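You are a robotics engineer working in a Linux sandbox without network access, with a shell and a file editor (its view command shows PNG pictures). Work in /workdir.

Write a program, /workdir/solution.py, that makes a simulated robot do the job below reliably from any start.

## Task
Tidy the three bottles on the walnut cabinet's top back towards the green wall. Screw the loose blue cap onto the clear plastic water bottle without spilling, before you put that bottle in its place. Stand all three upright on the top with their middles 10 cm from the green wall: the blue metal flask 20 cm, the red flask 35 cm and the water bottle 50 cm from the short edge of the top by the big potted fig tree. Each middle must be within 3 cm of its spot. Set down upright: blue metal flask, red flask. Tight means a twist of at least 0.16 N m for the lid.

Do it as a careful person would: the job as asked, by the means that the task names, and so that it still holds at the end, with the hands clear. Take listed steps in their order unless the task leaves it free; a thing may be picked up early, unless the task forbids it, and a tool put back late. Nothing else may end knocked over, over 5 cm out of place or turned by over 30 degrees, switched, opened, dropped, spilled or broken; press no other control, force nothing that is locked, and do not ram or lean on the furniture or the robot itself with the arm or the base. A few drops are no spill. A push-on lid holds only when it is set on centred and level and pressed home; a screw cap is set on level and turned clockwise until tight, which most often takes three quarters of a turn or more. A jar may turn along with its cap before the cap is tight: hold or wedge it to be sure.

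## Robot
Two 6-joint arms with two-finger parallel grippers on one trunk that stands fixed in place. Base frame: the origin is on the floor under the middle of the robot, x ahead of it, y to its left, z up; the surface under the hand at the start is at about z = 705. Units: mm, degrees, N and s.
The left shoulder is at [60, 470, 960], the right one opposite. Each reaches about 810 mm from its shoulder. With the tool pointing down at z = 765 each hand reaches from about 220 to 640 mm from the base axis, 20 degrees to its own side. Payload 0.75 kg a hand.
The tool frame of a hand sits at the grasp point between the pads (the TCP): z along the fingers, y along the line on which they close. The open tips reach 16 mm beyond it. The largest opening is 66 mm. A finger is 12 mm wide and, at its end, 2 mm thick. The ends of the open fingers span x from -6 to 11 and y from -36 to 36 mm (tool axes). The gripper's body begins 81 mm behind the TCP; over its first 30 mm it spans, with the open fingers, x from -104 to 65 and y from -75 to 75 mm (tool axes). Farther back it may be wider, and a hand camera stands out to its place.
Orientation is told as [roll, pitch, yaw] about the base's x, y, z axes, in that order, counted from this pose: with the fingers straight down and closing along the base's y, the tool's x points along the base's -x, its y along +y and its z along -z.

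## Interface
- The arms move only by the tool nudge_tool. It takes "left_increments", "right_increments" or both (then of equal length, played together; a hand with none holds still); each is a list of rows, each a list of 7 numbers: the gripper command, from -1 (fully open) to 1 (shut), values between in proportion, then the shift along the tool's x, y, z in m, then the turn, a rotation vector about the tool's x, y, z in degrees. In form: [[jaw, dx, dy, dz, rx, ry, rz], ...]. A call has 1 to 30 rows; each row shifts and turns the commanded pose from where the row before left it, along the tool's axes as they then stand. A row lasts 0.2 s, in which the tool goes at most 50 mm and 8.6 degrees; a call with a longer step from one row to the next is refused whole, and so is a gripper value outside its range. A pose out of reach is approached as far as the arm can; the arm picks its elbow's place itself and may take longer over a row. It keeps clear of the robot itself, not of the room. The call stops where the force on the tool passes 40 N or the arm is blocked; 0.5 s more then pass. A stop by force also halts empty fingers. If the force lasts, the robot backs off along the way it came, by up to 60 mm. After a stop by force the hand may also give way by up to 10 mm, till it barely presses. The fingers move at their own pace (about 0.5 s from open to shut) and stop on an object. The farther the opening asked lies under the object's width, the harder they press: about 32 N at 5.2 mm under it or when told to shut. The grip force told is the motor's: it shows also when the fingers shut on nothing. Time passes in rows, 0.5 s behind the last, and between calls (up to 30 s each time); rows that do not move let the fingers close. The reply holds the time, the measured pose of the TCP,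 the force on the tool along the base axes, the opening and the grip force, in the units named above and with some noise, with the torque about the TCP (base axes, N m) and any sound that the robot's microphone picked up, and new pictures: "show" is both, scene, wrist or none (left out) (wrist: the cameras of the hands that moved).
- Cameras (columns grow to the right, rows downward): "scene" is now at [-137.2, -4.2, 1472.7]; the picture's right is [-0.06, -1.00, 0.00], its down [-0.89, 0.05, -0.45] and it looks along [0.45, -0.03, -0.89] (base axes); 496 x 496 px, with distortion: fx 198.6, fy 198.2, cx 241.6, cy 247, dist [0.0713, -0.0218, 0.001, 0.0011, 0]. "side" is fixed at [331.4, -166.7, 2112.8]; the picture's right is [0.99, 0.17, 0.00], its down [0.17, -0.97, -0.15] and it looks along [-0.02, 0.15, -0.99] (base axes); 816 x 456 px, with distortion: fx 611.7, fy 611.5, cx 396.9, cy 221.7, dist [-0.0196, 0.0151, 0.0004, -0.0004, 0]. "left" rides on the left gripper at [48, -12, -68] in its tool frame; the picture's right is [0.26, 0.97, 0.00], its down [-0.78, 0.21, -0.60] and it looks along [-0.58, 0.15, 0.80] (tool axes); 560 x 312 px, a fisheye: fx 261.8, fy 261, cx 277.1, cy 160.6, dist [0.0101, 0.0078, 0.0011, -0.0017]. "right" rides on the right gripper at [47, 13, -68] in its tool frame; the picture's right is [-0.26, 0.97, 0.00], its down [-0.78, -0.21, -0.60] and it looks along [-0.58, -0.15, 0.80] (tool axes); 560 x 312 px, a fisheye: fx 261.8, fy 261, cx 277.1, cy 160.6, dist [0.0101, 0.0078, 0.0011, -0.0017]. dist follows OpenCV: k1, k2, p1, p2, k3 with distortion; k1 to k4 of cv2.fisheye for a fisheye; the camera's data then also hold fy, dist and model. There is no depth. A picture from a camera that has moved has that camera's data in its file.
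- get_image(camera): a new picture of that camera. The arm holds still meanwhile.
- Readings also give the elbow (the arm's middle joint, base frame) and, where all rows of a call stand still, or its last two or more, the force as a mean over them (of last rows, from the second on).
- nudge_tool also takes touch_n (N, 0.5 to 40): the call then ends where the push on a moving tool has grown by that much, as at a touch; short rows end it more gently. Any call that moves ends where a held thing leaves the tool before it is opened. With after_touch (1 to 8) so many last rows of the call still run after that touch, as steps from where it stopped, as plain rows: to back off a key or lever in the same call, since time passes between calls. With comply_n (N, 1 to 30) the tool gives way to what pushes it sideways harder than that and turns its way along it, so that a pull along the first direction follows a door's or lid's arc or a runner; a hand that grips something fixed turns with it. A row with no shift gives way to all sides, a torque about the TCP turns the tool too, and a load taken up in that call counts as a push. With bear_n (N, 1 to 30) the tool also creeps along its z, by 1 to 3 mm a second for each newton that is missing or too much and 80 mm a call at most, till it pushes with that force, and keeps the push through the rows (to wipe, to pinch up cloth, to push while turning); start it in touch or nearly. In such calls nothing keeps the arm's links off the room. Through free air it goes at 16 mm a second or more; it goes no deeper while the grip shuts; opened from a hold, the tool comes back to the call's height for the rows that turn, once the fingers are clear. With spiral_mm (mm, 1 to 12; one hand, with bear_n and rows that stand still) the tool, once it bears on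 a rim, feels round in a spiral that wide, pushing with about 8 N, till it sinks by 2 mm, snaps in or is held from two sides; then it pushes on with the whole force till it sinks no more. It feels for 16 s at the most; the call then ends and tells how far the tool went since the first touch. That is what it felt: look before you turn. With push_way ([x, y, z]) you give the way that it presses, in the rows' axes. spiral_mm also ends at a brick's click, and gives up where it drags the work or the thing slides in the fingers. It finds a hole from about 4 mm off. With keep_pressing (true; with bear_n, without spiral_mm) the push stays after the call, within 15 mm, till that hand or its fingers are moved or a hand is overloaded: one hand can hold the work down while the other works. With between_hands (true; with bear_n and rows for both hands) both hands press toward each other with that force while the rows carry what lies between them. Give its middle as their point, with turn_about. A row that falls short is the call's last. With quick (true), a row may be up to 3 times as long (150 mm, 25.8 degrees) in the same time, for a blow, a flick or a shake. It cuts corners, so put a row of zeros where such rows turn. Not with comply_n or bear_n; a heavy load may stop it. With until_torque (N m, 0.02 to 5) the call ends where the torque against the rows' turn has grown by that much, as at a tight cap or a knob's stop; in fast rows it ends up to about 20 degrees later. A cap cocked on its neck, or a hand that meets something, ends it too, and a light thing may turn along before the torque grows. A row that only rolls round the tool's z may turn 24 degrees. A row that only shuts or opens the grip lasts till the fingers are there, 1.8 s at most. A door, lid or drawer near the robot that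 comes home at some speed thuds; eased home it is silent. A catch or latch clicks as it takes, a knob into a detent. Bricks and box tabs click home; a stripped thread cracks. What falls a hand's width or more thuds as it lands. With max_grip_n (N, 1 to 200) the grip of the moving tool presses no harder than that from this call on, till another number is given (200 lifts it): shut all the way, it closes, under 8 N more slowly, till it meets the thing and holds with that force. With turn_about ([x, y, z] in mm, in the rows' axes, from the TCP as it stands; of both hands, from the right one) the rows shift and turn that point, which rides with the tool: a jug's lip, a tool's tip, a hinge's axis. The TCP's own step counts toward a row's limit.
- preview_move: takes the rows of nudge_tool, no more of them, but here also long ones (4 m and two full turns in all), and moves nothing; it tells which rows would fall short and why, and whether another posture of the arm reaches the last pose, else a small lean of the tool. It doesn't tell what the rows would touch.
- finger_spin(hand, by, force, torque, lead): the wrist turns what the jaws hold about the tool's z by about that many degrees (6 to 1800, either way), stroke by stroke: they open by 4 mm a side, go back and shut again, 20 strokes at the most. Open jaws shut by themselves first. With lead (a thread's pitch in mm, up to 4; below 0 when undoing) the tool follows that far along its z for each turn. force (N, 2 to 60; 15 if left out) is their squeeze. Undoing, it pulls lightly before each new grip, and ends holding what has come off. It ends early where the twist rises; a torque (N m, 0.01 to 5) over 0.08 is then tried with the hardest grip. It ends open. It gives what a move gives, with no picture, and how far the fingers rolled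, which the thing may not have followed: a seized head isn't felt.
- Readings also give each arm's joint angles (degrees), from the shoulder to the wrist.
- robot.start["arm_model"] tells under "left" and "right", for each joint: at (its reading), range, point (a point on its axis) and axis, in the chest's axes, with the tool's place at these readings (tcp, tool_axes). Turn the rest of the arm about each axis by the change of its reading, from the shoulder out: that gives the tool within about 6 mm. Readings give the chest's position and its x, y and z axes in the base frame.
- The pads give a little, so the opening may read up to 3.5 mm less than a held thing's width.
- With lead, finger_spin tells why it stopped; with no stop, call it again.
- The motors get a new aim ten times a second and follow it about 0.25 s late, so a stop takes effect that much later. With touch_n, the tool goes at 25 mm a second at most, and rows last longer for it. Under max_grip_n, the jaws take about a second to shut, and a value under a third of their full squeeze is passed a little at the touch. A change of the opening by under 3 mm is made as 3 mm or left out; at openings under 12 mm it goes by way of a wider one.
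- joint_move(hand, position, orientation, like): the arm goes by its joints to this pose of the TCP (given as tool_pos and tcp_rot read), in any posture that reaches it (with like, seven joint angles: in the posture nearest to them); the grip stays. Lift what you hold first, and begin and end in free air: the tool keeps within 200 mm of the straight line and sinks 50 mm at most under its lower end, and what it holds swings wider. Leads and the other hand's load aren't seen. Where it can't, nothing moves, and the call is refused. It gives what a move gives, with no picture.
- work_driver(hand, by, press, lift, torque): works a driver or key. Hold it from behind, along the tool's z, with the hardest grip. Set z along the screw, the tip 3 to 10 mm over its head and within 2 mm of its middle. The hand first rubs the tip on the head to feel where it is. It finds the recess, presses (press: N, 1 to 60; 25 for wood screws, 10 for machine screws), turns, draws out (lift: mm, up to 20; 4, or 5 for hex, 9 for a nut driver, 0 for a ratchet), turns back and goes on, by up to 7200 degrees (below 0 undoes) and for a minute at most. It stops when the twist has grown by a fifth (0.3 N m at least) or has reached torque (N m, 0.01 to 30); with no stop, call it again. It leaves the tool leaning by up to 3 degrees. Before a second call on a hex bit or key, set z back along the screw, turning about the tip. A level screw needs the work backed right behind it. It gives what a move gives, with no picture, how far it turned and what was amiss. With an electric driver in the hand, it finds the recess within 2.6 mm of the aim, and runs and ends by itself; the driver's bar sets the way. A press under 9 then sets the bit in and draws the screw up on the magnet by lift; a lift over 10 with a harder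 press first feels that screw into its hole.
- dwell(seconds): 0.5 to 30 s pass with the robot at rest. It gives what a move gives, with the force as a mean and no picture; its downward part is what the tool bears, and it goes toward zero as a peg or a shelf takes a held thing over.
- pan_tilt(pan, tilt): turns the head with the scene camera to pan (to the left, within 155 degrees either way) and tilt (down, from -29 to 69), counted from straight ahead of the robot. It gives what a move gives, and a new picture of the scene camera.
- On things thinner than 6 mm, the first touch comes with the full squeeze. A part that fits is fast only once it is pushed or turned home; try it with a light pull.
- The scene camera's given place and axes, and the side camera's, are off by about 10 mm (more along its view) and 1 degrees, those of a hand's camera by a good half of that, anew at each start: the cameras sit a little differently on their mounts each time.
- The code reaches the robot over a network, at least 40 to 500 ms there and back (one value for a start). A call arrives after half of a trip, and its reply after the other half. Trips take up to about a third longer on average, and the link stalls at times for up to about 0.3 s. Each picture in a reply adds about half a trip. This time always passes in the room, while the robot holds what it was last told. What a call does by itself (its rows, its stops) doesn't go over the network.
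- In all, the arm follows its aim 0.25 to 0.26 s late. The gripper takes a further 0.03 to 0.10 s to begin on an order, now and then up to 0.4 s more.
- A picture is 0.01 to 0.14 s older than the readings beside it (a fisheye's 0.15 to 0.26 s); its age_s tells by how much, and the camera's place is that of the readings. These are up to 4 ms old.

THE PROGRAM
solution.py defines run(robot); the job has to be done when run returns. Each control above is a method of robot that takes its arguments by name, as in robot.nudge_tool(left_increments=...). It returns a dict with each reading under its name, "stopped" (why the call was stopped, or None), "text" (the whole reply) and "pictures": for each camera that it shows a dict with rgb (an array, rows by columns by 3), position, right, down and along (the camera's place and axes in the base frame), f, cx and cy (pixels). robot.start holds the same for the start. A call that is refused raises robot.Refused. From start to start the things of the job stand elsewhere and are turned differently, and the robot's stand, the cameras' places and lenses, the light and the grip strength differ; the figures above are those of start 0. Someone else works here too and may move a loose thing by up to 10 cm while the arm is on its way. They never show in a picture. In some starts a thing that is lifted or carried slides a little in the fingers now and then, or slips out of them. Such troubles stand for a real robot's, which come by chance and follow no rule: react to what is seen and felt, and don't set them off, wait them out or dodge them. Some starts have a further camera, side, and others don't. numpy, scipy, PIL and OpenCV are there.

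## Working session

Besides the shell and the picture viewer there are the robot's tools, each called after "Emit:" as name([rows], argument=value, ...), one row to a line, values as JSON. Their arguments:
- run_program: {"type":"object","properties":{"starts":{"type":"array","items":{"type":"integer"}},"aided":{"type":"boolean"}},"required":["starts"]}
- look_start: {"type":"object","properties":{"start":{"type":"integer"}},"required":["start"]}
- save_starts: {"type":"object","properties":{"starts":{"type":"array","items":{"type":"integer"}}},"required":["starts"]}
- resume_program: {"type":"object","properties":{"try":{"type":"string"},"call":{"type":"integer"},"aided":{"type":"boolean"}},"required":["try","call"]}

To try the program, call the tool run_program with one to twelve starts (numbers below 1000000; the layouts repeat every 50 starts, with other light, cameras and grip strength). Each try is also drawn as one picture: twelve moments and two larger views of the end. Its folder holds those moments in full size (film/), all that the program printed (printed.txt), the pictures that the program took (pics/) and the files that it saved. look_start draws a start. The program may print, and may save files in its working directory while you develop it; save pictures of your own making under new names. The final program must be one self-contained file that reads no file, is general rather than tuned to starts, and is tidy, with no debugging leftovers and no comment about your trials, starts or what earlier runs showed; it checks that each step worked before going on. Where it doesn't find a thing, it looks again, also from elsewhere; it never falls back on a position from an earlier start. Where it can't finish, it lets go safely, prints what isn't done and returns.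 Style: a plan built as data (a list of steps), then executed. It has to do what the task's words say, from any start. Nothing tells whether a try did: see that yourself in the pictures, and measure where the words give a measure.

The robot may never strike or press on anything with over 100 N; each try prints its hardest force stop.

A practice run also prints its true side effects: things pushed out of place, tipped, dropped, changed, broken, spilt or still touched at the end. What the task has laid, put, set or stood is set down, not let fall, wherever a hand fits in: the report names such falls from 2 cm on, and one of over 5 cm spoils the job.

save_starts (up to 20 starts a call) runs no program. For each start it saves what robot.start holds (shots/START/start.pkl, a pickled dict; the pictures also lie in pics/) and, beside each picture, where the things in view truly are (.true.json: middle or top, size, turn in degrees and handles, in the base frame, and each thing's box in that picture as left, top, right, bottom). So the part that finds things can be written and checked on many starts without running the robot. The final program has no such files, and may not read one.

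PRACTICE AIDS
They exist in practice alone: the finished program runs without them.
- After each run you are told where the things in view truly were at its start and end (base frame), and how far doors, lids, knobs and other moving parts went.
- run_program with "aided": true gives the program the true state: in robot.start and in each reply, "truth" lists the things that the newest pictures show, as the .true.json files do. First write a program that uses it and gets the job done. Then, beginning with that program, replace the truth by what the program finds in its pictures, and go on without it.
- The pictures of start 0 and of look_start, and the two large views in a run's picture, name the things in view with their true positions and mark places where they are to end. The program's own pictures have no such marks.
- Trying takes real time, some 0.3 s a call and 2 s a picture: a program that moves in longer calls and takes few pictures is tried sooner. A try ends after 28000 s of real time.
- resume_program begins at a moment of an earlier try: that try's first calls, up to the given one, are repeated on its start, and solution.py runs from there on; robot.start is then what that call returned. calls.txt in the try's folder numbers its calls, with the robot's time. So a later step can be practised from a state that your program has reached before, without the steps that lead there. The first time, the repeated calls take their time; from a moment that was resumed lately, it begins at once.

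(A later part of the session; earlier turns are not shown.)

```bash
cd /workdir && ls -la src dev && wc -l src/*.py && cat mk.sh && cat src/10_head.py src/20_geom.py src/30_space.py
```

```text
dev:
total 348
drwxr-xr-x 2 agent agent   4096 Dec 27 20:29 .
drwxr-xr-x 8 agent agent   4096 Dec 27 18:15 ..
-rw-r--r-- 1 agent agent   2488 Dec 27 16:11 base.py
-rw-r--r-- 1 agent agent   2095 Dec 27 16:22 cam.py
-rw-r--r-- 1 agent agent   3144 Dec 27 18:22 design.py
-rw-r--r-- 1 agent agent   1271 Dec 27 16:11 e1.py
-rw-r--r-- 1 agent agent   1169 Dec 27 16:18 e2.py
-rw-r--r-- 1 agent agent   1203 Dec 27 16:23 e3.py
-rw-r--r-- 1 agent agent    956 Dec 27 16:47 e4.py
-rw-r--r-- 1 agent agent   1282 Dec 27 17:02 e5.py
-rw-r--r-- 1 agent agent    956 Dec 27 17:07 e6.py
-rw-r--r-- 1 agent agent    602 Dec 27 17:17 e7.py
-rw-r--r-- 1 agent agent   1013 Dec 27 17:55 e8.py
-rw-r--r-- 1 agent agent    923 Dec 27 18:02 e9.py
-rw-r--r-- 1 agent agent   4830 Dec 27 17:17 exp.py
-rw-r--r-- 1 agent agent   1254 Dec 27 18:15 feas.py
-rw-r--r-- 1 agent agent   1967 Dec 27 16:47 fing.py
-rw-r--r-- 1 agent agent   1377 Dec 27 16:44 fingerfit.py
-rw-r--r-- 1 agent agent   2295 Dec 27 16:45 fingerfit2.py
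-rw-r--r-- 1 agent agent   2028 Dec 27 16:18 kin.py
-rw-r--r-- 1 agent agent   4358 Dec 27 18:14 layouts.pkl
-rw-r--r-- 1 agent agent   3455 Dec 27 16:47 lib.py
-rw-r--r-- 1 agent agent   2334 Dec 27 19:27 log.py
-rw-r--r-- 1 agent agent    722 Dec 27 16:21 mont.py
-rw-r--r-- 1 agent agent   3067 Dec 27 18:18 mounts.pkl
-rw-r--r-- 1 agent agent   2855 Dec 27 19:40 new.py
-rw-r--r-- 1 agent agent   1319 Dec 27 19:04 plansim.py
-rw-r--r-- 1 agent agent    937 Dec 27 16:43 posefit.py
-rw-r--r-- 1 agent agent 116566 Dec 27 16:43 poses.pkl
-rw-r--r-- 1 agent agent  73583 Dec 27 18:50 sight.pkl
-rw-r--r-- 1 agent agent    985 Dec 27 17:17 state4.pkl
-rw-r--r-- 1 agent agent   4497 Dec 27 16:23 vis.py
-rw-r--r-- 1 agent agent    532 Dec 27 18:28 x1.py
-rw-r--r-- 1 agent agent    466 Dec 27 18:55 x2.py
-rw-r--r-- 1 agent agent    570 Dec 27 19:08 x3.py
-rw-r--r-- 1 agent agent    554 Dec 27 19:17 x4.py
-rw-r--r-- 1 agent agent   1519 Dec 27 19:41 x5.py
-rw-r--r-- 1 agent agent   1399 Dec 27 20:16 x6.py
-rw-r--r-- 1 agent agent   1015 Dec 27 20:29 x7.py

src:
total 100
drwxr-xr-x 2 agent agent 4096 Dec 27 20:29 .
drwxr-xr-x 8 agent agent 4096 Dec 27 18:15 ..
-rw-r--r-- 1 agent agent  869 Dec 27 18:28 10_head.py
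-rw-r--r-- 1 agent agent 5112 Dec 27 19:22 20_geom.py
-rw-r--r-- 1 agent agent 3575 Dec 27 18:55 30_space.py
-rw-r--r-- 1 agent agent 7093 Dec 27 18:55 40_cam.py
-rw-r--r-- 1 agent agent 4842 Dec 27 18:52 45_lines.py
-rw-r--r-- 1 agent agent 6128 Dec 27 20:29 47_things.py
-rw-r--r-- 1 agent agent 8319 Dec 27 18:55 50_arm.py
-rw-r--r-- 1 agent agent 4094 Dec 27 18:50 55_cal.py
-rw-r--r-- 1 agent agent 7686 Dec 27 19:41 70_job.py
-rw-r--r-- 1 agent agent 9310 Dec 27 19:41 75_carry.py
-rw-r--r-- 1 agent agent 6534 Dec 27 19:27 78_room.py
-rw-r--r-- 1 agent agent 5239 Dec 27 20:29 80_cap.py
   28 src/10_head.py
  124 src/20_geom.py
   76 src/30_space.py
  129 src/40_cam.py
   95 src/45_lines.py
  112 src/47_things.py
  174 src/50_arm.py
   85 src/55_cal.py
  146 src/70_job.py
  183 src/75_carry.py
  121 src/78_room.py
  101 src/80_cap.py
 1374 total
#!/bin/bash
cd /workdir; if [ -z "$1" ]; then cat src/*.py > solution.py; else cat src/*.py dev/log.py "$@" > solution.py; fi
"""Cap the water bottle and stand it and the two flasks in a row by the green wall.

Lengths are in mm and angles in degrees, in the robot's base frame.
"""
from dataclasses import dataclass, field, replace
from itertools import product

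import cv2
import numpy as np
from scipy import ndimage
from scipy.spatial.distance import cdist
from scipy.spatial.transform import Rotation

TABLE_Z = 705.0
TABLE_DEPTH = 380.0
FROM_WALL = 100.0
FROM_EDGE = {"blue flask": 200.0, "red flask": 350.0, "water bottle": 500.0}
BLUE, RED, BOTTLE, CAP = "blue flask", "red flask", "water bottle", "cap"
RADIUS = {BLUE: 33.0, RED: 33.0, BOTTLE: 32.0, CAP: 16.0}
HEIGHT = {BLUE: 221.0, RED: 221.0, BOTTLE: 218.0, CAP: 13.0}
PLATE_FRONT, PLATE_TOP = 190.0, 833.0      # the robot's own base plate
UP = np.array([0.0, 0.0, 1.0])


class Trouble(Exception):
    """A step did not work."""


# ---------------------------------------------------------------- geometry

def unit(v):
    v = np.asarray(v, float)
    return v / (np.linalg.norm(v, axis=-1, keepdims=True) + 1e-12)


def turn(vector):
    """Rotation matrix of a rotation vector."""
    return cv2.Rodrigues(np.radians(np.asarray(vector, float)))[0]


def turn_vector(matrix):
    return Rotation.from_matrix(matrix).as_rotvec(degrees=True)


def about(axis, angle):
    """Rotation matrices about the y (1) or z (2) axis, for an array of angles."""
    angle = np.radians(angle)
    i, j = (axis + 1) % 3, (axis + 2) % 3
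    matrix = np.zeros(np.shape(angle) + (3, 3))
    matrix[..., axis, axis] = 1
    matrix[..., i, i] = matrix[..., j, j] = np.cos(angle)
    matrix[..., j, i], matrix[..., i, j] = np.sin(angle), -np.sin(angle)
    return matrix


def aim(heading, pitch, roll=0.0):
    """Tool axes with the fingers along a heading, pitched down; at roll 0 the camera is underneath."""
    return about(2, heading) @ about(1, 90.0 + np.asarray(pitch)) @ about(2, roll)


def level(heading):
    return about(2, heading)[..., 0]


def bearing(v):
    return np.degrees(np.arctan2(v[..., 1], v[..., 0]))


def at(xy, z):
    xy = np.asarray(xy, float)[..., :2]
    return np.concatenate([xy, np.broadcast_to(z, xy.shape[:-1])[..., None]], -1)


def apart(a, b):
    return np.linalg.norm(np.asarray(a)[..., :2] - np.asarray(b)[..., :2], axis=-1)


def wrap(angle):
    return (np.asarray(angle) + 180.0) % 360.0 - 180.0


def fit(residuals, x, plain, scale=1.0, rounds=12):
    """Gauss-Newton fit. The first `plain` residuals count in full, outliers among the rest hardly."""
    x = np.array(x, float)
    for _ in range(rounds):
        r = residuals(x)
        jacobian = np.stack([(residuals(x + step) - r) / 1e-3 for step in 1e-3 * np.eye(len(x))], 1)
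        width = max(scale, 1.5 * np.median(np.abs(r[plain:]))) if len(r) > plain else scale
        weight = 1 / (1 + (r / width) ** 2)
        weight[:plain] = 1
        normal = jacobian.T @ (jacobian * weight[:, None])
        step = np.linalg.solve(normal, jacobian.T @ (weight * r))
        x -= step
        if np.abs(step).max() < 0.005:
            break
    return x, residuals(x)[plain:], np.linalg.inv(normal)


class Links:
    """Kinematics of one arm: waist, shoulder, elbow and a roll-pitch-roll wrist."""

    JOINTS = [0, 1, 3, 4, 5, 6]

    def __init__(self, start, side):
        model = start["arm_model"][side]
        points = np.array(model["point"])[self.JOINTS] + start["chest position"]
        tcp = np.array(model["tcp"]) + start["chest position"]
        self.limits = np.array(model["range"], float)[self.JOINTS]
        self.sense = np.sign(model["axis"][0][2])
        self.shoulder = points[1]
        upper = points[2] - points[1]
        self.upper = np.linalg.norm(upper)
        self.fore = np.linalg.norm(points[4] - points[2])
        self.hand = np.linalg.norm(tcp - points[4])
        self.crank = np.degrees(np.arccos(upper[2] / self.upper))
        outward = upper @ level(self.sense * model["at"][0])
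        self.crank = np.copysign(self.crank, outward) - model["at"][1]

    def joints(self, q):
        """Elbow, wrist, TCP and tool axes for joint angles (any number of sets)."""
        q = np.moveaxis(np.asarray(q, float), -1, 0)
        waist = about(2, self.sense * q[0])
        elbow = self.shoulder + self.upper * (waist @ about(1, q[1] + self.crank))[..., 2]
        forearm = waist @ about(1, q[1] + q[2])
        wrist = elbow + self.fore * forearm[..., 2]
        axes = forearm @ about(2, self.sense * q[3]) @ about(1, q[4]) @ about(2, self.sense * q[5])
        return elbow, wrist, wrist + self.hand * axes[..., 2], axes

    def pose(self, q):
        return self.joints(q)[2:]

    def solve(self, tcp, axes, bend):
        """Joint angles for tool poses, with the wrist bent down (1) or up (-1); nan out of reach."""
        reach = tcp - self.hand * axes[..., 2] - self.shoulder
        span = np.linalg.norm(reach, axis=-1)
        slope = np.degrees(np.arccos(reach[..., 2] / span))
        with np.errstate(invalid="ignore"):
            rise, fall = (np.degrees(np.arccos((a * a + span * span - b * b) / (2 * a * span)))
                          for a, b in ((self.upper, self.fore), (self.fore, self.upper)))
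        m = np.swapaxes(about(2, bearing(reach)) @ about(1, slope + fall), -1, -2) @ axes
        angles = [self.sense * bearing(reach), slope - rise - self.crank, rise + fall + self.crank,
                  self.sense * bearing(bend * m[..., 2]),
                  bend * np.degrees(np.arccos(np.clip(m[..., 2, 2], -1, 1))),
                  self.sense * bearing(bend * m[..., 2, :] * [-1, 1, 0])]
        return np.stack(np.broadcast_arrays(*angles), -1)

    def within(self, q, margin=6.0):
        """Whether joint angles keep clear of the stops, of a stretched elbow and of a straight wrist."""
        inside = ((q > self.limits[:, 0] + margin) & (q < self.limits[:, 1] - margin)).all(-1)
        return inside & (q[..., 2] > self.crank + 40 + margin) & (np.abs(q[..., 4]) > 2 * margin)


# ---------------------------------------------------------------- free space

def block(x, y, z, counts):
    grid = np.meshgrid(*(np.linspace(*span, n) for span, n in zip((x, y, z), counts)))
    return np.stack(grid, -1).reshape(-1, 3)


HAND_BODY = np.vstack([block((-32, 30), (-75, 75), (-125, -81), (3, 7, 2)),
                       block((45, 65), (-28, 28), (-110, -55), (2, 3, 3)),
                       block((-104, -50), (-25, 25), (-135, -81), (3, 3, 2))])


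def finger_hull(opening):
    sections = [(16, -2, 9, 3), (-5, -9, 13, 12), (-28, -17, 18, 20), (-55, -26, 24, 31)]
    return np.array([(x, side * (opening / 2 + y), z) for z, back, front, thick in sections
                     for x in (back, front) for y in (0, thick) for side in (-1, 1)])


def arm_hull(links, q, opening):
    """Balls (middles and radii) that stand for the hand and the forearm."""
    elbow, wrist, tcp, axes = links.joints(q)
    hand = np.vstack([HAND_BODY, finger_hull(opening)])
    spine = [wrist + share * (tcp - wrist) for share in (0.0, 0.15, 0.3)]
    spine += [wrist + share * (elbow - wrist) for share in np.linspace(0.125, 1, 8)]
    middles = np.concatenate([tcp[..., None, :] + hand @ np.swapaxes(axes, -1, -2), np.stack(spine, -2)], -2)
    return middles, np.r_[np.zeros(len(hand)), np.full(3, 42.0), np.full(8, 36.0)]


@dataclass
class Room:
    """The corner where the wall meets the top's short edge, and where the things stand."""
    corner: np.ndarray
    yaw: float = 0.0
    things: dict = field(default_factory=dict)
    hand: tuple = ()        # the balls of a hand that is planned to be there

    def place(self, from_wall, from_edge):
        return (self.corner - from_wall * level(self.yaw) - from_edge * level(self.yaw + 90))[..., :2]

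    def from_wall(self, points):
        return (self.corner[:2] - np.asarray(points)[..., :2]) @ level(self.yaw)[:2]

    def from_edge(self, points):
        return (self.corner[:2] - np.asarray(points)[..., :2]) @ level(self.yaw + 90)[:2]

    def goal(self, name):
        return self.place(FROM_WALL, FROM_EDGE[name])

    def foot(self, xy):
        return at(xy, self.corner[2])

    def having(self, name, xy):
        return replace(self, things={**self.things, name: np.asarray(xy, float)[:2]})

    def spots(self, step):
        """A grid of places on the top."""
        from_wall, from_edge = np.meshgrid(np.arange(60, TABLE_DEPTH - 50, step), np.arange(70, 760, step))
        return self.place(from_wall.reshape(-1, 1), from_edge.reshape(-1, 1))

    def clearance(self, middles, radii, but=()):
        """Least gap between sets of balls and the wall, the robot's plate and the things."""
        x, z = middles[..., 0], middles[..., 2]
        gaps = [self.from_wall(middles), np.hypot(np.maximum(x - PLATE_FRONT, 0), np.maximum(z - PLATE_TOP, 0))]
        for name, xy in self.things.items():
            if name not in but:
                out, over = apart(middles, xy) - RADIUS[name], z - TABLE_Z - HEIGHT[name]
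                gaps.append(np.hypot(np.maximum(out, 0), np.maximum(over, 0)) + np.minimum(np.maximum(out, over), 0))
        return (np.min(gaps, 0) - radii).min(-1)

    def elbow_room(self, name, xy):
        """Least gap that a thing standing at xy has to the other things, the wall and the front edge."""
        gaps = [self.from_wall(xy), TABLE_DEPTH - self.from_wall(xy), np.asarray(xy)[..., 0] - PLATE_FRONT]
        gaps += [apart(xy, place) - RADIUS[other] for other, place in self.things.items() if other != name]
        return np.min(gaps, 0) - RADIUS[name]
```

```bash
cd /workdir && cat src/40_cam.py src/45_lines.py src/47_things.py
```

```text
# ---------------------------------------------------------------- pictures

def sample(image, pixels):
    """Image values at pixel positions; nan outside the picture."""
    flat = np.asarray(pixels, np.float32).reshape(-1, 2)
    planes = image.reshape(*image.shape[:2], -1)
    values = [ndimage.map_coordinates(planes[..., k], flat.T[::-1], order=1, cval=np.nan)
              for k in range(planes.shape[2])]
    return np.stack(values, -1).reshape(np.shape(pixels)[:-1] + image.shape[2:])


class View:
    """A picture with its lens and with the place (eye, axes) from which it was taken."""

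    def __init__(self, picture):
        self.eye = np.array(picture["position"], float)
        axes = np.column_stack([picture["right"], picture["down"], picture["along"]])
        self.axes = Rotation.from_matrix(axes).as_matrix()
        self.focal = np.array([picture["f"], picture.get("fy", picture["f"])], float)
        self.centre = np.array([picture["cx"], picture["cy"]], float)
        self.dist = np.array(picture.get("dist", np.zeros(5)), float)
        self.fisheye = picture.get("model") == "fisheye"
        self.image = cv2.GaussianBlur(np.asarray(picture["rgb"], np.float32), (0, 0), 0.7)
        self.free = np.ones(self.image.shape[:2], bool)
        soft = cv2.GaussianBlur(self.image, (0, 0), 0.5) + 4
        self.light = light = soft.mean(-1)
        green, blue = np.log(soft[..., 1] / soft[..., 0]), np.log(soft[..., 2] / soft[..., 1])
        self.wall = (green > 0.7) & (blue < 0.1) & (blue > -0.4) & (light > 22)
        self.wood = (green < 0.2) & (green > -0.5) & (blue < -0.11) & (light > 15) & (light < 130)
        self.floor = (np.abs(green) < 0.25) & (blue > -0.08) & (light > 85)
        usual = np.median(light[self.wood | self.wall]) if (self.wood | self.wall).any() else 60.0
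        self.colours = {BLUE: (green > 0.25) & (blue > 0.13) & (blue < 0.45) & (light > 0.35 * usual),
                        RED: green < -0.55,
                        CAP: (green > 0.3) & (blue > 0.42),
                        "ring": (green > 0.15) & (blue > 0.17),
                        "clear": (np.abs(green - 0.08) < 0.25) & (np.abs(blue - 0.08) < 0.19) & (light > 1.05 * usual),
                        "black": (light < 0.45 * usual) | (light < 0.8 * usual) & (green > -0.1) & (np.abs(blue) < 0.16)}

    def placed(self, eye, axes):
        other = object.__new__(View)
        other.__dict__.update(self.__dict__, eye=eye, axes=axes)
        return other

    def nudged(self, change):
        return self.placed(self.eye + change[:3], turn(change[3:6]) @ self.axes)

    def pixels(self, v):
        """Pixels of directions given in the camera's own axes."""
        k = self.dist
        if self.fisheye:
            r = np.hypot(v[..., 0], v[..., 1]) + 1e-9
            t = np.minimum(np.arctan2(r, v[..., 2]), 1.5)
            bent = t * np.polyval([k[3], k[2], k[1], k[0], 1], t * t)
            return v[..., :2] * (bent / r)[..., None] * self.focal + self.centre
        x, y = np.moveaxis(np.clip(v[..., :2] / np.maximum(v[..., 2:], 1e-6), -1.5, 1.5), -1, 0)
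        r2 = x * x + y * y
        gain = np.polyval([k[4], k[1], k[0], 1], r2)
        bent = [x * gain + 2 * k[2] * x * y + k[3] * (r2 + 2 * x * x),
                y * gain + 2 * k[3] * x * y + k[2] * (r2 + 2 * y * y)]
        return np.stack(bent, -1) * self.focal + self.centre

    def project(self, points):
        return self.pixels((np.asarray(points, float) - self.eye) @ self.axes)

    def directions(self, pixels):
        """Unit directions of pixels, in the camera's own axes."""
        m = (np.asarray(pixels, float) - self.centre) / self.focal
        if self.fisheye:
            t = bent = np.linalg.norm(m, axis=-1, keepdims=True) + 1e-9
            for _ in range(8):
                t = bent / np.polyval([*self.dist[3::-1], 1], t * t)
            return np.concatenate([m * np.sin(t) / bent, np.cos(t)], -1)
        v = np.concatenate([m, np.ones(m.shape[:-1] + (1,))], -1)
        for _ in range(12):
            v[..., :2] += m - (self.pixels(v) - self.centre) / self.focal
        return unit(v)

    def on_plane(self, pixels, z):
        rays = self.directions(pixels) @ self.axes.T
        return self.eye + rays * ((z - self.eye[2]) / rays[..., 2:])

    def shows(self, pixels):
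        """Whether pixels lie in the picture and are not covered by the robot."""
        return sample(self.free.astype(np.float32), pixels) > 0.99

    def cover(self, corners, margin):
        """Mark a polygon in space as covered by the robot."""
        rim = np.linspace(corners, np.roll(corners, -1, 0), 12, axis=1).reshape(-1, 3)
        polygon = [np.round(self.project(rim)).astype(np.int32)]
        mask = cv2.fillPoly(np.zeros(self.free.shape, np.uint8), polygon, 1)
        self.free = self.free & (cv2.polylines(mask, polygon, True, 1, 2 * margin) == 0)

    def cover_balls(self, middles, radii):
        """Mark balls in space as covered by the robot."""
        mask = np.zeros(self.free.shape, np.uint8)
        local = (middles - self.eye) @ self.axes
        for (column, row), radius, (_, _, depth) in zip(self.pixels(local), radii, local):
            if depth > 50:
                cv2.circle(mask, (int(column), int(row)), int(self.focal[0] * (radius + 16) / depth), 1, -1)
        self.free = self.free & (mask == 0)

    def snap(self, pixels, normals, reach, blue=False):
        """The strongest step of colour (or fall of blueness) along each normal, and its strength."""
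        steps = np.arange(-reach - 1, reach + 1.01, 0.5)
        across = pixels[:, None] + steps[:, None] * normals[:, None]
        along = (normals[:, ::-1] * [1, -1])[:, None]
        profile = sample(self.image, np.stack([across + k * along for k in (-1, 0, 1)])).mean(0)
        change = profile[:, 2:] - profile[:, :-2]
        slope = change @ [0.5, 0.5, -1] if blue else np.linalg.norm(change, axis=-1)
        outside = np.isnan(slope).any(1)
        slope = np.nan_to_num(slope)
        best = np.clip(slope.argmax(1), 1, slope.shape[1] - 2)
        before, peak, after = (slope[np.arange(len(pixels)), best + k] for k in (-1, 0, 1))
        shift = steps[best + 1] + np.clip((before - after) / np.minimum(before - 2 * peak + after, -1e-6), -2, 2) / 4
        return pixels + shift[:, None] * normals, np.where(outside | (np.abs(shift) > reach), 0, peak)

    def border(self, one, other):
        """Exact pixels on the border between two masks."""
        ramp = cv2.GaussianBlur(other.astype(np.float32) - one, (0, 0), 2.0)
        near = [cv2.blur(mask.astype(np.float32), (13, 13)) > 0.22 for mask in (one, other)]
        side = ramp > 0
        crossing = (side[:-1, :-1] != side[1:, :-1]) | (side[:-1, :-1] != side[:-1, 1:])
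        rows, columns = np.nonzero(crossing & (near[0] & near[1] & self.free)[:-1, :-1])
        down, right = np.gradient(ramp)
        normals = unit(np.stack([right[rows, columns], down[rows, columns]], -1))
        pixels, strength = self.snap(np.stack([columns, rows], -1) + 0.5, normals, 3)
        return pixels[strength > 3]


# ---------------------------------------------------------------- the room's edges and the fingers in pictures

# Three straight edges of a finger in the tool's axes, from its inner face outwards.
FINGER_EDGES = np.array([[[7.5, 0.25, 16.33], [-1.46, 0.02, 15.72]],
                         [[-1.46, 0.02, 15.72], [-23.44, 6.01, -47.95]],
                         [[8.77, 1.27, 15.05], [17.76, 19.3, -27.95]]])
FINGER_OUTLINE = np.array([[8.8, 1.3, 15], [7.5, 0, 16.5], [-1.5, 0, 16], [-31, 8, -70], [-20, 45, -100],
                           [34, 45, -70], [30, 30, -45], [17.8, 19.3, -28]])


def room_borders(view):
    """Directions to the wall's foot, the top's short edge and the wall's upright end."""
    pairs = (view.wood, view.wall), (view.wood, view.floor), (view.wall, ~view.wall)
    return [view.directions(view.border(*pair)) for pair in pairs]


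def room_planes(eye, room):
    """Normals of the planes through the eye and each of the room's three edges."""
    edges = np.array([level(room.yaw + 90), level(room.yaw), UP])
    return unit(np.cross((room.corner - eye)[..., None, :], edges))


def straight_part(directions, normal, tolerance):
    """Both ends of the best straight run of directions that lies close to a plane, or None."""
    directions = directions[np.abs(directions @ normal) < np.radians(tolerance)]
    if len(directions) < 30:
        return None
    first, second = np.random.default_rng(0).choice(directions, (2, 300))
    normals = unit(np.cross(first, second))
    normals = normals[np.abs(normals @ normal) > np.cos(np.radians(1.5 * tolerance))]
    support = np.abs(normals @ directions.T) < 0.003
    if not len(normals) or support.sum(1).max() < 30:
        return None
    run = directions[support[support.sum(1).argmax()]]
    middle, along, _ = np.linalg.svd(run, full_matrices=False)[2]
    middle *= np.sign(middle @ run[0])
    return unit([middle + end * along for end in np.percentile(run @ along / (run @ middle), [8, 92])])


def commonest(values, width):
    """The middle of the densest band of values."""
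    near = np.abs(values[:, None] - values) < width
    return np.median(values[near[near.sum(1).argmax()]])


def rough_room(view):
    """The room's corner from one picture, trusting the camera's given place; None if it does not show."""
    foot, edge = (view.on_plane(view.border(view.wood, other), TABLE_Z) for other in (view.wall, view.floor))
    foot = foot[(foot[:, 0] > 350) & (foot[:, 0] < 900) & (np.abs(foot[:, 1]) < 500)]
    if len(foot) < 30:
        return None
    wall = commonest(foot[:, 0], 15)
    edge = edge[(edge[:, 0] < wall) & (edge[:, 0] > wall - 300) & (edge[:, 1] > foot[:, 1].max() - 120)]
    return Room(np.array([wall, commonest(edge[:, 1], 10), TABLE_Z])) if len(edge) >= 15 else None


def fit_mount(view, opening):
    """Fit a hand camera's place in the tool's axes to the fingers' outlines against the wall.

    Gives the corrected view and its covariance, or None if the fingers do not show well.
    """
    if view.wall.mean() < 0.2:
        return None
    wall = view.wall & (view.light > 0.55 * np.median(view.light[view.wall]))
    pixels = view.border(wall, ~wall)
    edges = np.concatenate([FINGER_EDGES * [1, side, 1] + [0, side * opening / 2, 0] for side in (-1, 1)])
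    marks = np.concatenate([np.linspace(a, a + unit(b - a) * min(35, np.linalg.norm(b - a)), 10) for a, b in edges])
    blank = np.ones(wall.shape, np.uint8)
    columns, rows = np.clip(np.round(pixels).astype(int), 0, np.array(wall.shape[::-1]) - 1).T
    blank[rows, columns] = 0
    distance = np.minimum(cv2.distanceTransform(blank, cv2.DIST_L2, 3), 12)
    shifts = block(*[(-18, 18)] * 3, [25] * 3)
    cost = np.nan_to_num(sample(distance, view.project(marks - shifts[:, None])), nan=12).mean(1)
    change = np.r_[shifts[cost.argmin()], 0, 0, 0]
    directions, focal = view.directions(pixels), view.focal[0]
    for tolerance in (6, 3, 1.5):
        guess = view.nudged(change)
        owned = []
        for a, b in unit(edges - guess.eye) @ guess.axes:
            normal = unit(np.cross(a, b))
            along = np.arctan2(directions @ np.cross(normal, a), directions @ a)
            on_edge = (along > 0.012) & (along < np.arccos(a @ b) - 0.012)
            owned.append(directions[on_edge & (np.abs(directions @ normal) * focal < tolerance)])

        def residuals(x):
            moved = view.nudged(x)
            normals = unit(np.cross(*np.swapaxes(edges - moved.eye, 0, 1))) @ moved.axes
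            return np.concatenate([x[:3] / 8, x[3:] / 0.3] + [own @ n * focal / 2 for own, n in zip(owned, normals)])

        change, errors, covariance = fit(residuals, change, 6, 0.3)
    if min(len(owned[k]) for k in (1, 2, 4, 5)) < 40 or np.median(np.abs(errors)) > 0.25:
        return None
    return view.nudged(change), covariance


# ---------------------------------------------------------------- the things in pictures

RING, CAPPED = "neck ring", "cap on the bottle"
RING_HEIGHT = 199.0
CAP_HEIGHT_WHEN_TIGHT = 203.5       # of the cap's lower rim above the bottle's foot

# Parts of each thing's outline: (kind, colour, radius and height, and for a side a second such pair).
SHAPES = {name: [("side", name, 33, 90, 33, 215), ("far", "black", 33, 221), ("near", "black", 33, 221)]
          for name in (BLUE, RED)}
SHAPES[BOTTLE] = [("side", "clear", 32, 15, 32, 125), ("side", "clear", 30, 135, 15, 185), ("near", "clear", 32, 3)]
SHAPES[CAP] = [("far", CAP, 15.7, 12.6), ("near", CAP, 15.9, 0.3)]
SHAPES[RING] = [("flank", "ring", 16.2, RING_HEIGHT + 2), ("near", "ring", 15.5, RING_HEIGHT - 1)]
SHAPES[CAPPED] = [("far", CAP, 15.7, CAP_HEIGHT_WHEN_TIGHT + 12.6), ("near", "ring", 16, RING_HEIGHT - 2)]
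ARCS = {"near": (0, 70), "flank": (75, 105), "far": (105, 180)}     # degrees round from the eye's side


def outline(part, feet, eye, grow=0.0, count=16):
    """Points on a part of the outline of things standing at `feet`, as seen from the eye."""
    kind, _, *sizes = part
    radii, heights = np.linspace(sizes[:2], sizes[-2:], count).T
    if kind == "side":
        angles = np.degrees(np.arccos(np.minimum(radii / apart(eye, feet)[..., None], 0.98)))
    else:
        angles = np.linspace(*ARCS[kind], count)
    headings = np.radians(bearing(eye - feet)[..., None] + angles * (-1) ** np.arange(count))
    outward = np.stack([np.cos(headings), np.sin(headings), np.zeros_like(headings)], -1)
    return feet[..., None, :] + (radii + grow)[:, None] * outward + heights[:, None] * UP


def likeness(view, shape, feet, band):
    """How well things at `feet` match a picture: their colour just inside the outline and not outside."""
    total = 0.0
    for part in SHAPES[shape]:
        own = view.colours[part[1]].astype(np.float32)
        against = view.wood | view.wall | (part[0] == "side") & (view.colours[RED] | view.colours[BLUE])
        against &= ~view.colours[part[1]]
        inside = sample((own - 0.5 * against) * view.free, view.project(outline(part, feet, view.eye, -band)))
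        outside = sample(own * view.free, view.project(outline(part, feet, view.eye, band)))
        weight = 0.5 if part[1] == "black" else 1.0
        total = total + weight * (np.nan_to_num(inside) - np.nan_to_num(outside)).mean(-1)
    return total / 2


def best_place(views, shape, feet, band):
    scores = sum(likeness(view, shape, feet, band) for view in views)
    return feet[scores.argmax()], scores.max()


def around(foot, reach, step):
    return foot + block((-reach, reach), (-reach, reach), (0, 0), (int(2 * reach / step) + 1,) * 2 + (1,))


def search(views, name, room):
    """The place on the top where a thing most likely stands, roughly, and its likeness there."""
    feet = block((15, TABLE_DEPTH), (15, 850), (0, 0), (54, 120, 1))
    feet = room.corner - feet @ about(2, room.yaw).T
    foot, _ = best_place(views, name, feet[feet[:, 0] > PLATE_FRONT], 8)
    return best_place(views, name, around(foot, 12, 1.5), 6)


def edges_near(view, shape, foot, span):
    """Points of an outline (from its foot), the edges seen within `span` pixels of them, and their normals."""
    found = []
    for part in SHAPES[shape]:
        rim, wider = (outline(part, foot, view.eye, grow, 40) for grow in (0, 0.1))
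        pixels = view.project(rim)
        along = UP if part[0] == "side" else np.cross(UP, wider - rim)
        normals = unit(view.project(rim + 0.1 * unit(along)) - pixels)[:, ::-1] * [1, -1]
        normals *= np.sign(np.sum(normals * (view.project(wider) - pixels), 1))[:, None]
        edges, strength = view.snap(pixels, normals, span, blue=part[1] in (CAP, "ring"))
        keep = view.shows(pixels) & (strength > 2.5)
        found.append((rim[keep] - foot, edges[keep], normals[keep]))
    return [np.vstack(column) for column in zip(*found)]


def measure(views, shape, foot, reach=14.0, free_height=3.0):
    """The exact foot of a thing that stands near `foot`, from its edges in close pictures; or None."""
    guesses, scores = zip(*(best_place([view], shape, around(foot, reach, 1.0), 1.2 if shape == RING else 2.5)
                            for view in views))
    for span in (5, 3, 2):
        seen = [edges_near(view, shape, guess, span) for view, guess in zip(views, guesses)]
        if min(len(points) for points, _, _ in seen) < 20:
            return None

        def residuals(x):
            misses = [np.sum((view.project(x + points) - edges) * normals, 1) / 1.5
                      for view, (points, edges, normals) in zip(views, seen)]
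            return np.concatenate([(x - foot) / [30, 30, free_height], *misses])

        exact, errors, covariance = fit(residuals, np.mean(guesses, 0), 3, 0.5)
        guesses = [exact] * len(views)
    fitting = np.abs(errors) < 0.8
    print('DEV measure', shape, np.round(scores, 2).tolist(), fitting.sum(), len(fitting), np.sqrt(np.diag(covariance)).round(2).tolist(), end='; ')
    return exact if min(scores) > 0.12 and fitting.sum() >= 20 and fitting.mean() > 0.55 else None


def from_the_side(view, foot, heights):
    """The middle of the blue band round the bottle's neck between two heights, seen from beside it; or None."""
    rows, columns = np.nonzero(view.colours["ring"] & view.free)
    rays = view.directions(np.stack([columns, rows], -1)) @ view.axes.T
    ahead, distance = bearing(foot - view.eye), apart(foot, view.eye)
    headings = wrap(bearing(rays) - ahead)
    rise = view.eye[2] - foot[2] + (distance - 8) * rays[:, 2] / np.linalg.norm(rays[:, :2], axis=1)
    headings = headings[(np.abs(np.radians(headings)) * distance < 32) & (rise > heights[0]) & (rise < heights[1])]
    if len(headings) < 60:
        return None
    first, last = np.percentile(headings, [0.5, 99.5])
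    width = 2 * distance * np.sin(np.radians(last - first) / 2)
    print('DEV side', len(headings), round(width, 1), end='; ')
    return at(view.eye + distance * level(ahead + (first + last) / 2), foot[2]) if 25 < width < 40 else None
```

```bash
cd /workdir && cat src/50_arm.py src/55_cal.py
```

```text
# ---------------------------------------------------------------- one arm

class Arm:
    """Moves one arm by its true joint angles, making up for reading errors, friction and load."""

    FULL_OPENING = 66.0
    STIFFNESS = np.array([0.75, 4.6, 4.0, 0.18, 0.65, 0.18])        # N m per degree
    CLOSE_ENOUGH = np.array([0.04, 0.05, 0.06, 0.15, 0.12, 0.3])

    def __init__(self, robot, side):
        self.robot, self.side = robot, side
        self.links = Links(robot.start, side)
        self.offsets = np.zeros(6)          # true joint angles less the read ones
        self.mount = None                   # the camera's eye and axes in the tool's axes
        self.load = 0.0                     # weight in the hand, N
        self.jaw = -1.0
        # How far a joint's command leads the joint while it turns down (first row) or up (second row).
        self.lead = np.array([[-0.2, -1.3, -0.4, -0.15, -0.2, -0.2], [0.2, 0.7, 0.4, 0.15, 0.2, 0.2]])
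        self.note(robot.start)
        self.command = self.read_pose

    def note(self, reply):
        self.reply = reply
        axes = Rotation.from_euler("xyz", self.reading("tcp_rot"), degrees=True).as_matrix() * [-1, 1, -1]
        self.read_pose = self.reading("tool_pos"), axes
        coarse = self.reading("joint angles")[Links.JOINTS]
        fine = self.links.solve(*self.read_pose, np.copysign(1, coarse[4]))
        self.read_q = fine if np.abs(fine - coarse).max() < 0.6 else coarse

    def reading(self, name):
        return np.array(self.reply[f"{self.side}_{name}"], float)

    @property
    def q(self):
        return self.read_q + self.offsets

    @property
    def tcp(self):
        return self.links.pose(self.q)[0]

    @property
    def axes(self):
        return self.links.pose(self.q)[1]

    @property
    def opening(self):
        return float(self.reading("opening"))

    def hull(self):
        return arm_hull(self.links, self.q, self.opening)

    def camera(self):
        """True eye and axes of the hand camera."""
        return self.tcp + self.axes @ self.mount[0], self.axes @ self.mount[1]

    def send(self, rows, show="none", **options):
        """Play rows of nudge_tool; gives why they were stopped, if they were."""
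        for first in range(0, len(rows), 30):
            part = [[self.jaw, *map(float, row)] for row in rows[first:first + 30]]
            shown = {"show": show} if first + 30 >= len(rows) and show != "none" else {}
            self.note(self.robot.nudge_tool(**{f"{self.side}_increments": part}, **shown, **options))
            if self.reply["stopped"]:
                self.command = self.read_pose
                return self.reply["stopped"]
            for row in rows[first:first + 30]:
                tcp, axes = self.command
                self.command = tcp + axes @ row[:3] * 1000, axes @ turn(row[3:])
        return None

    def rows_to(self, commands):
        """Rows that take the commanded pose through the given joint commands."""
        rows, (tcp, axes) = [], self.command
        for next_tcp, next_axes in zip(*self.links.pose(commands)):
            spin = turn_vector(axes.T @ next_axes)
            count = int(max(np.linalg.norm(next_tcp - tcp) / 48, np.linalg.norm(spin) / 8.4)) + 1
            for k in range(count):
                shift = (axes @ turn(spin * k / count)).T @ (next_tcp - tcp) / count
                rows.append(np.r_[shift / 1000, spin / count])
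            tcp, axes = next_tcp, next_axes
        return rows

    def sag(self, q):
        """How far the joints' commands have to lead to bear the load."""
        rise = self.links.pose(q[..., None, :] + 0.01 * np.eye(6))[0][..., 2] - self.links.pose(q)[0][..., 2:]
        return self.load * rise / 1000 / np.radians(0.01) / self.STIFFNESS

    def follow(self, path, step=40.0, trust=20.0, show="none"):
        """Go through true joint angles, at most `step` mm a row, and come to rest without strain.

        A miss of up to `trust` mm is put down to friction and is allowed for from then on.
        """
        path = np.vstack([self.q, path])
        still = np.abs(path - path[0]).max(0) < self.CLOSE_ENOUGH
        path[:, still] = path[0, still]
        fine = np.linspace(path[:-1], path[1:], 8, endpoint=False, axis=1).reshape(-1, 6)
        fine = np.vstack([fine, path[-1]])
        tcp, axes = self.links.pose(fine)
        spins = np.linalg.norm(turn_vector(np.swapaxes(axes[:-1], 1, 2) @ axes[1:]), axis=1)
        effort = np.max([np.linalg.norm(np.diff(tcp, axis=0), axis=1) / step, spins / min(7.5, step / 2),
                         np.abs(np.diff(fine, axis=0)).max(1) / 10], 0)
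        rows = np.r_[0, np.cumsum(effort + 1e-6)]
        marks = np.linspace(0, rows[-1], int(rows[-1]) + 2)
        points = np.stack([np.interp(marks, rows, column) for column in fine.T], 1)
        way = np.sign(np.diff(points, axis=0))
        way = np.vstack([way[:1], way, way[-1:], np.zeros(6)])
        points = np.vstack([points, points[-1], points[-1]])
        leads = self.lead.mean(0) + way * np.diff(self.lead, axis=0) / 2
        stopped = self.send(self.rows_to(points - self.offsets + leads + self.sag(points)), show)
        if stopped:
            raise Trouble(f"the {self.side} arm was stopped: {stopped}")
        if np.linalg.norm(self.tcp - tcp[-1]) < trust:
            short = np.clip(path[-1] - self.q, -1, 1)
            for joint in np.nonzero(way[-2])[0]:
                self.lead[int(way[-2, joint] > 0), joint] += 0.7 * short[joint]

    def reach(self, tcp, axes):
        q = self.links.solve(np.asarray(tcp, float), axes, np.sign(self.q[4]))
        if np.isnan(q).any():
            raise Trouble(f"a pose is out of the {self.side} arm's reach")
        return q

    def line(self, tcp, axes):
        """Joint angles along a straight way from the present pose."""
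        shares = np.linspace(0, 1, int(np.linalg.norm(tcp - self.tcp) / 15) + 2)[1:]
        spin = turn_vector(axes @ self.axes.T)
        return self.reach(self.tcp + shares[:, None] * (tcp - self.tcp),
                          np.array([turn(share * spin) @ self.axes for share in shares]))

    def glide(self, tcp, axes, step=15.0, within=None):
        """Go straight to a pose; with `within`, correct until the TCP is that near."""
        for _ in range(6 if within else 1):
            self.follow(self.line(tcp, axes), step)
            if within and np.linalg.norm(self.tcp - tcp) < within:
                break

    def descend(self, tcp, axes, step, give):
        """Go straight down in steps; False if the hand is held up by more than `give` on the way."""
        start = self.tcp
        for point in np.linspace(start, tcp, int(np.linalg.norm(tcp - start) / step) + 2)[1:]:
            self.follow(self.line(point, axes), step / 2, trust=give)
            print('DEV   down', point, self.tcp - point, self.reading('force'))
            if self.tcp[2] - point[2] > give:
                return False
        return True

    def relax(self):
        """Stop straining against whatever the hand touches."""
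        self.follow(self.q)

    def grip(self, opening, **options):
        """Open to a width, or shut with 0."""
        self.jaw = float(1 - 2 * opening / self.FULL_OPENING)
        self.send([np.zeros(6)] * 4, **options)

    def picture(self):
        """A new picture of the hand camera, placed in the tool's axes as the robot tells it."""
        if self.side not in (self.reply.get("pictures") or {}):
            self.send([np.zeros(6)], "wrist")
        view, (tcp, axes) = View(self.reply["pictures"][self.side]), self.read_pose
        return view.placed(axes.T @ (view.eye - tcp), axes.T @ view.axes)

    def cover_fingers(self, view):
        """Mark the fingers and the lens's dark corners in a picture placed in the tool's axes."""
        for side in (-1, 1):
            view.cover((FINGER_OUTLINE + [0, self.opening / 2, 0]) * [1, side, 1], 3)
        rows, columns = np.indices(view.free.shape)
        view.free = view.free & (np.hypot(columns - view.centre[0], rows - view.centre[1]) < 1.08 * view.focal[0])
        return view

    def view(self):
        """A new picture of the hand camera, at its true place in the room."""
        return self.cover_fingers(self.picture().placed(*self.mount)).placed(*self.camera())


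# ---------------------------------------------------------------- calibration

# Poses (TCP; heading, pitch, roll) that show the room's edges over a wide range of joint angles.
SIGHTING_POSES = {
    "left": [((240, 370, 1090), (-40, 70, -30)), ((430, 310, 1120), (-50, 60, -90)),
             ((270, 200, 1060), (-30, 40, -30)), ((370, 60, 1060), (20, 60, 60)),
             ((390, 240, 1080), (70, 40, 60)), ((380, 220, 1040), (110, 90, 90)),
             ((280, 370, 1100), (20, 40, 90)), ((350, 350, 1020), (-10, 80, 80))],
    "right": [((350, -290, 1140), (100, 40, 50)), ((430, -260, 1060), (50, 80, -50)),
              ((230, 10, 1050), (90, 60, -20)), ((300, 40, 1140), (90, 50, 70)),
              ((310, 90, 1130), (60, 40, 90)), ((220, -30, 1070), (-20, 50, -80)),
              ((310, -190, 1050), (-60, 40, -90)), ((230, -270, 1050), (30, 40, -90))]}


def edge_errors(eye, axes, room, ends, lines):
    """Angles by which seen ends of the room's edges miss their planes, in tenths of a degree."""
    normals = room_planes(eye, room)[..., np.arange(len(lines)), lines, :]
    return 10 * np.degrees(np.einsum("nij,nej,ni->ne", axes, ends, normals)).ravel()


def calibrate(arms, sightings, covariances, room):
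    """Fit the joints' reading errors, the camera mounts and the room's corner to the sightings.

    A sighting is (arm, read joint angles, room_borders). Gives the room and the edges that fit, per arm.
    """
    spread = np.array([1.5, 1.5, 1.5, 3, 3, 3])
    whiten = [np.linalg.cholesky(np.linalg.inv(covariances[arm])).T / 2 for arm in arms]

    def room_of(x):
        return Room(room.corner + x[:3], x[3])

    def share(x, arm):
        return x[4 + 12 * arms.index(arm):][:12]

    def mount(x, arm):
        return arm.mount[0] + share(x, arm)[6:9], turn(share(x, arm)[9:]) @ arm.mount[1]

    def cameras(x, arm, read_q):
        tcp, axes = arm.links.pose(read_q + share(x, arm)[:6])
        return tcp + axes @ mount(x, arm)[0], axes @ mount(x, arm)[1]

    def residuals(x):
        priors = [x[:4] / [50, 50, 1.5, 0.2]]
        for arm, white in zip(arms, whiten):
            priors += [share(x, arm)[:6] / spread, white @ share(x, arm)[6:]]
        return np.concatenate(priors + [edge_errors(*cameras(x, arm, read_q), room_of(x), ends, lines)
                                        for arm, (read_q, ends, lines) in found.items()])

    x = np.zeros(28)
    for tolerance in (11, 3, 1):
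        found = {}
        for arm, read_q, borders in sightings:
            eye, axes = cameras(x, arm, read_q)
            for line, normal in enumerate(room_planes(eye, room_of(x)) @ axes):
                ends = straight_part(borders[line], normal, tolerance)
                if ends is not None:
                    found.setdefault(arm, []).append((read_q, ends, line))
        found = {arm: [np.array(column) for column in zip(*rows)] for arm, rows in found.items()}
        x, errors, _ = fit(residuals, x, 28, 1.5, 25)
    good = {arm: int((np.abs(edge_errors(*cameras(x, arm, read_q), room_of(x), ends, lines)) < 4).sum() // 2)
            for arm, (read_q, ends, lines) in found.items()}
    for arm in arms:
        arm.offsets, arm.mount = share(x, arm)[:6], mount(x, arm)
    return room_of(x), good


def place_by_edges(view, room):
    """The change of the head camera's given place that makes the room's edges fall where they are seen."""
    borders, change = room_borders(view), np.zeros(6)
    for tolerance in (5, 1.5):
        guess = view.nudged(change)
        parts = [straight_part(*pair, tolerance) for pair in zip(borders, room_planes(guess.eye, room) @ guess.axes)]
        lines = [line for line in range(3) if parts[line] is not None]
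        if not lines:
            break

        def residuals(x):
            moved = view.nudged(x)
            eyes, axes = np.array([moved.eye] * len(lines)), np.array([moved.axes] * len(lines))
            return np.r_[x[:3] / 10, x[3:], edge_errors(eyes, axes, room, np.array([parts[k] for k in lines]), lines)]

        change = fit(residuals, change, 6, 3.0)[0]
    return change
```

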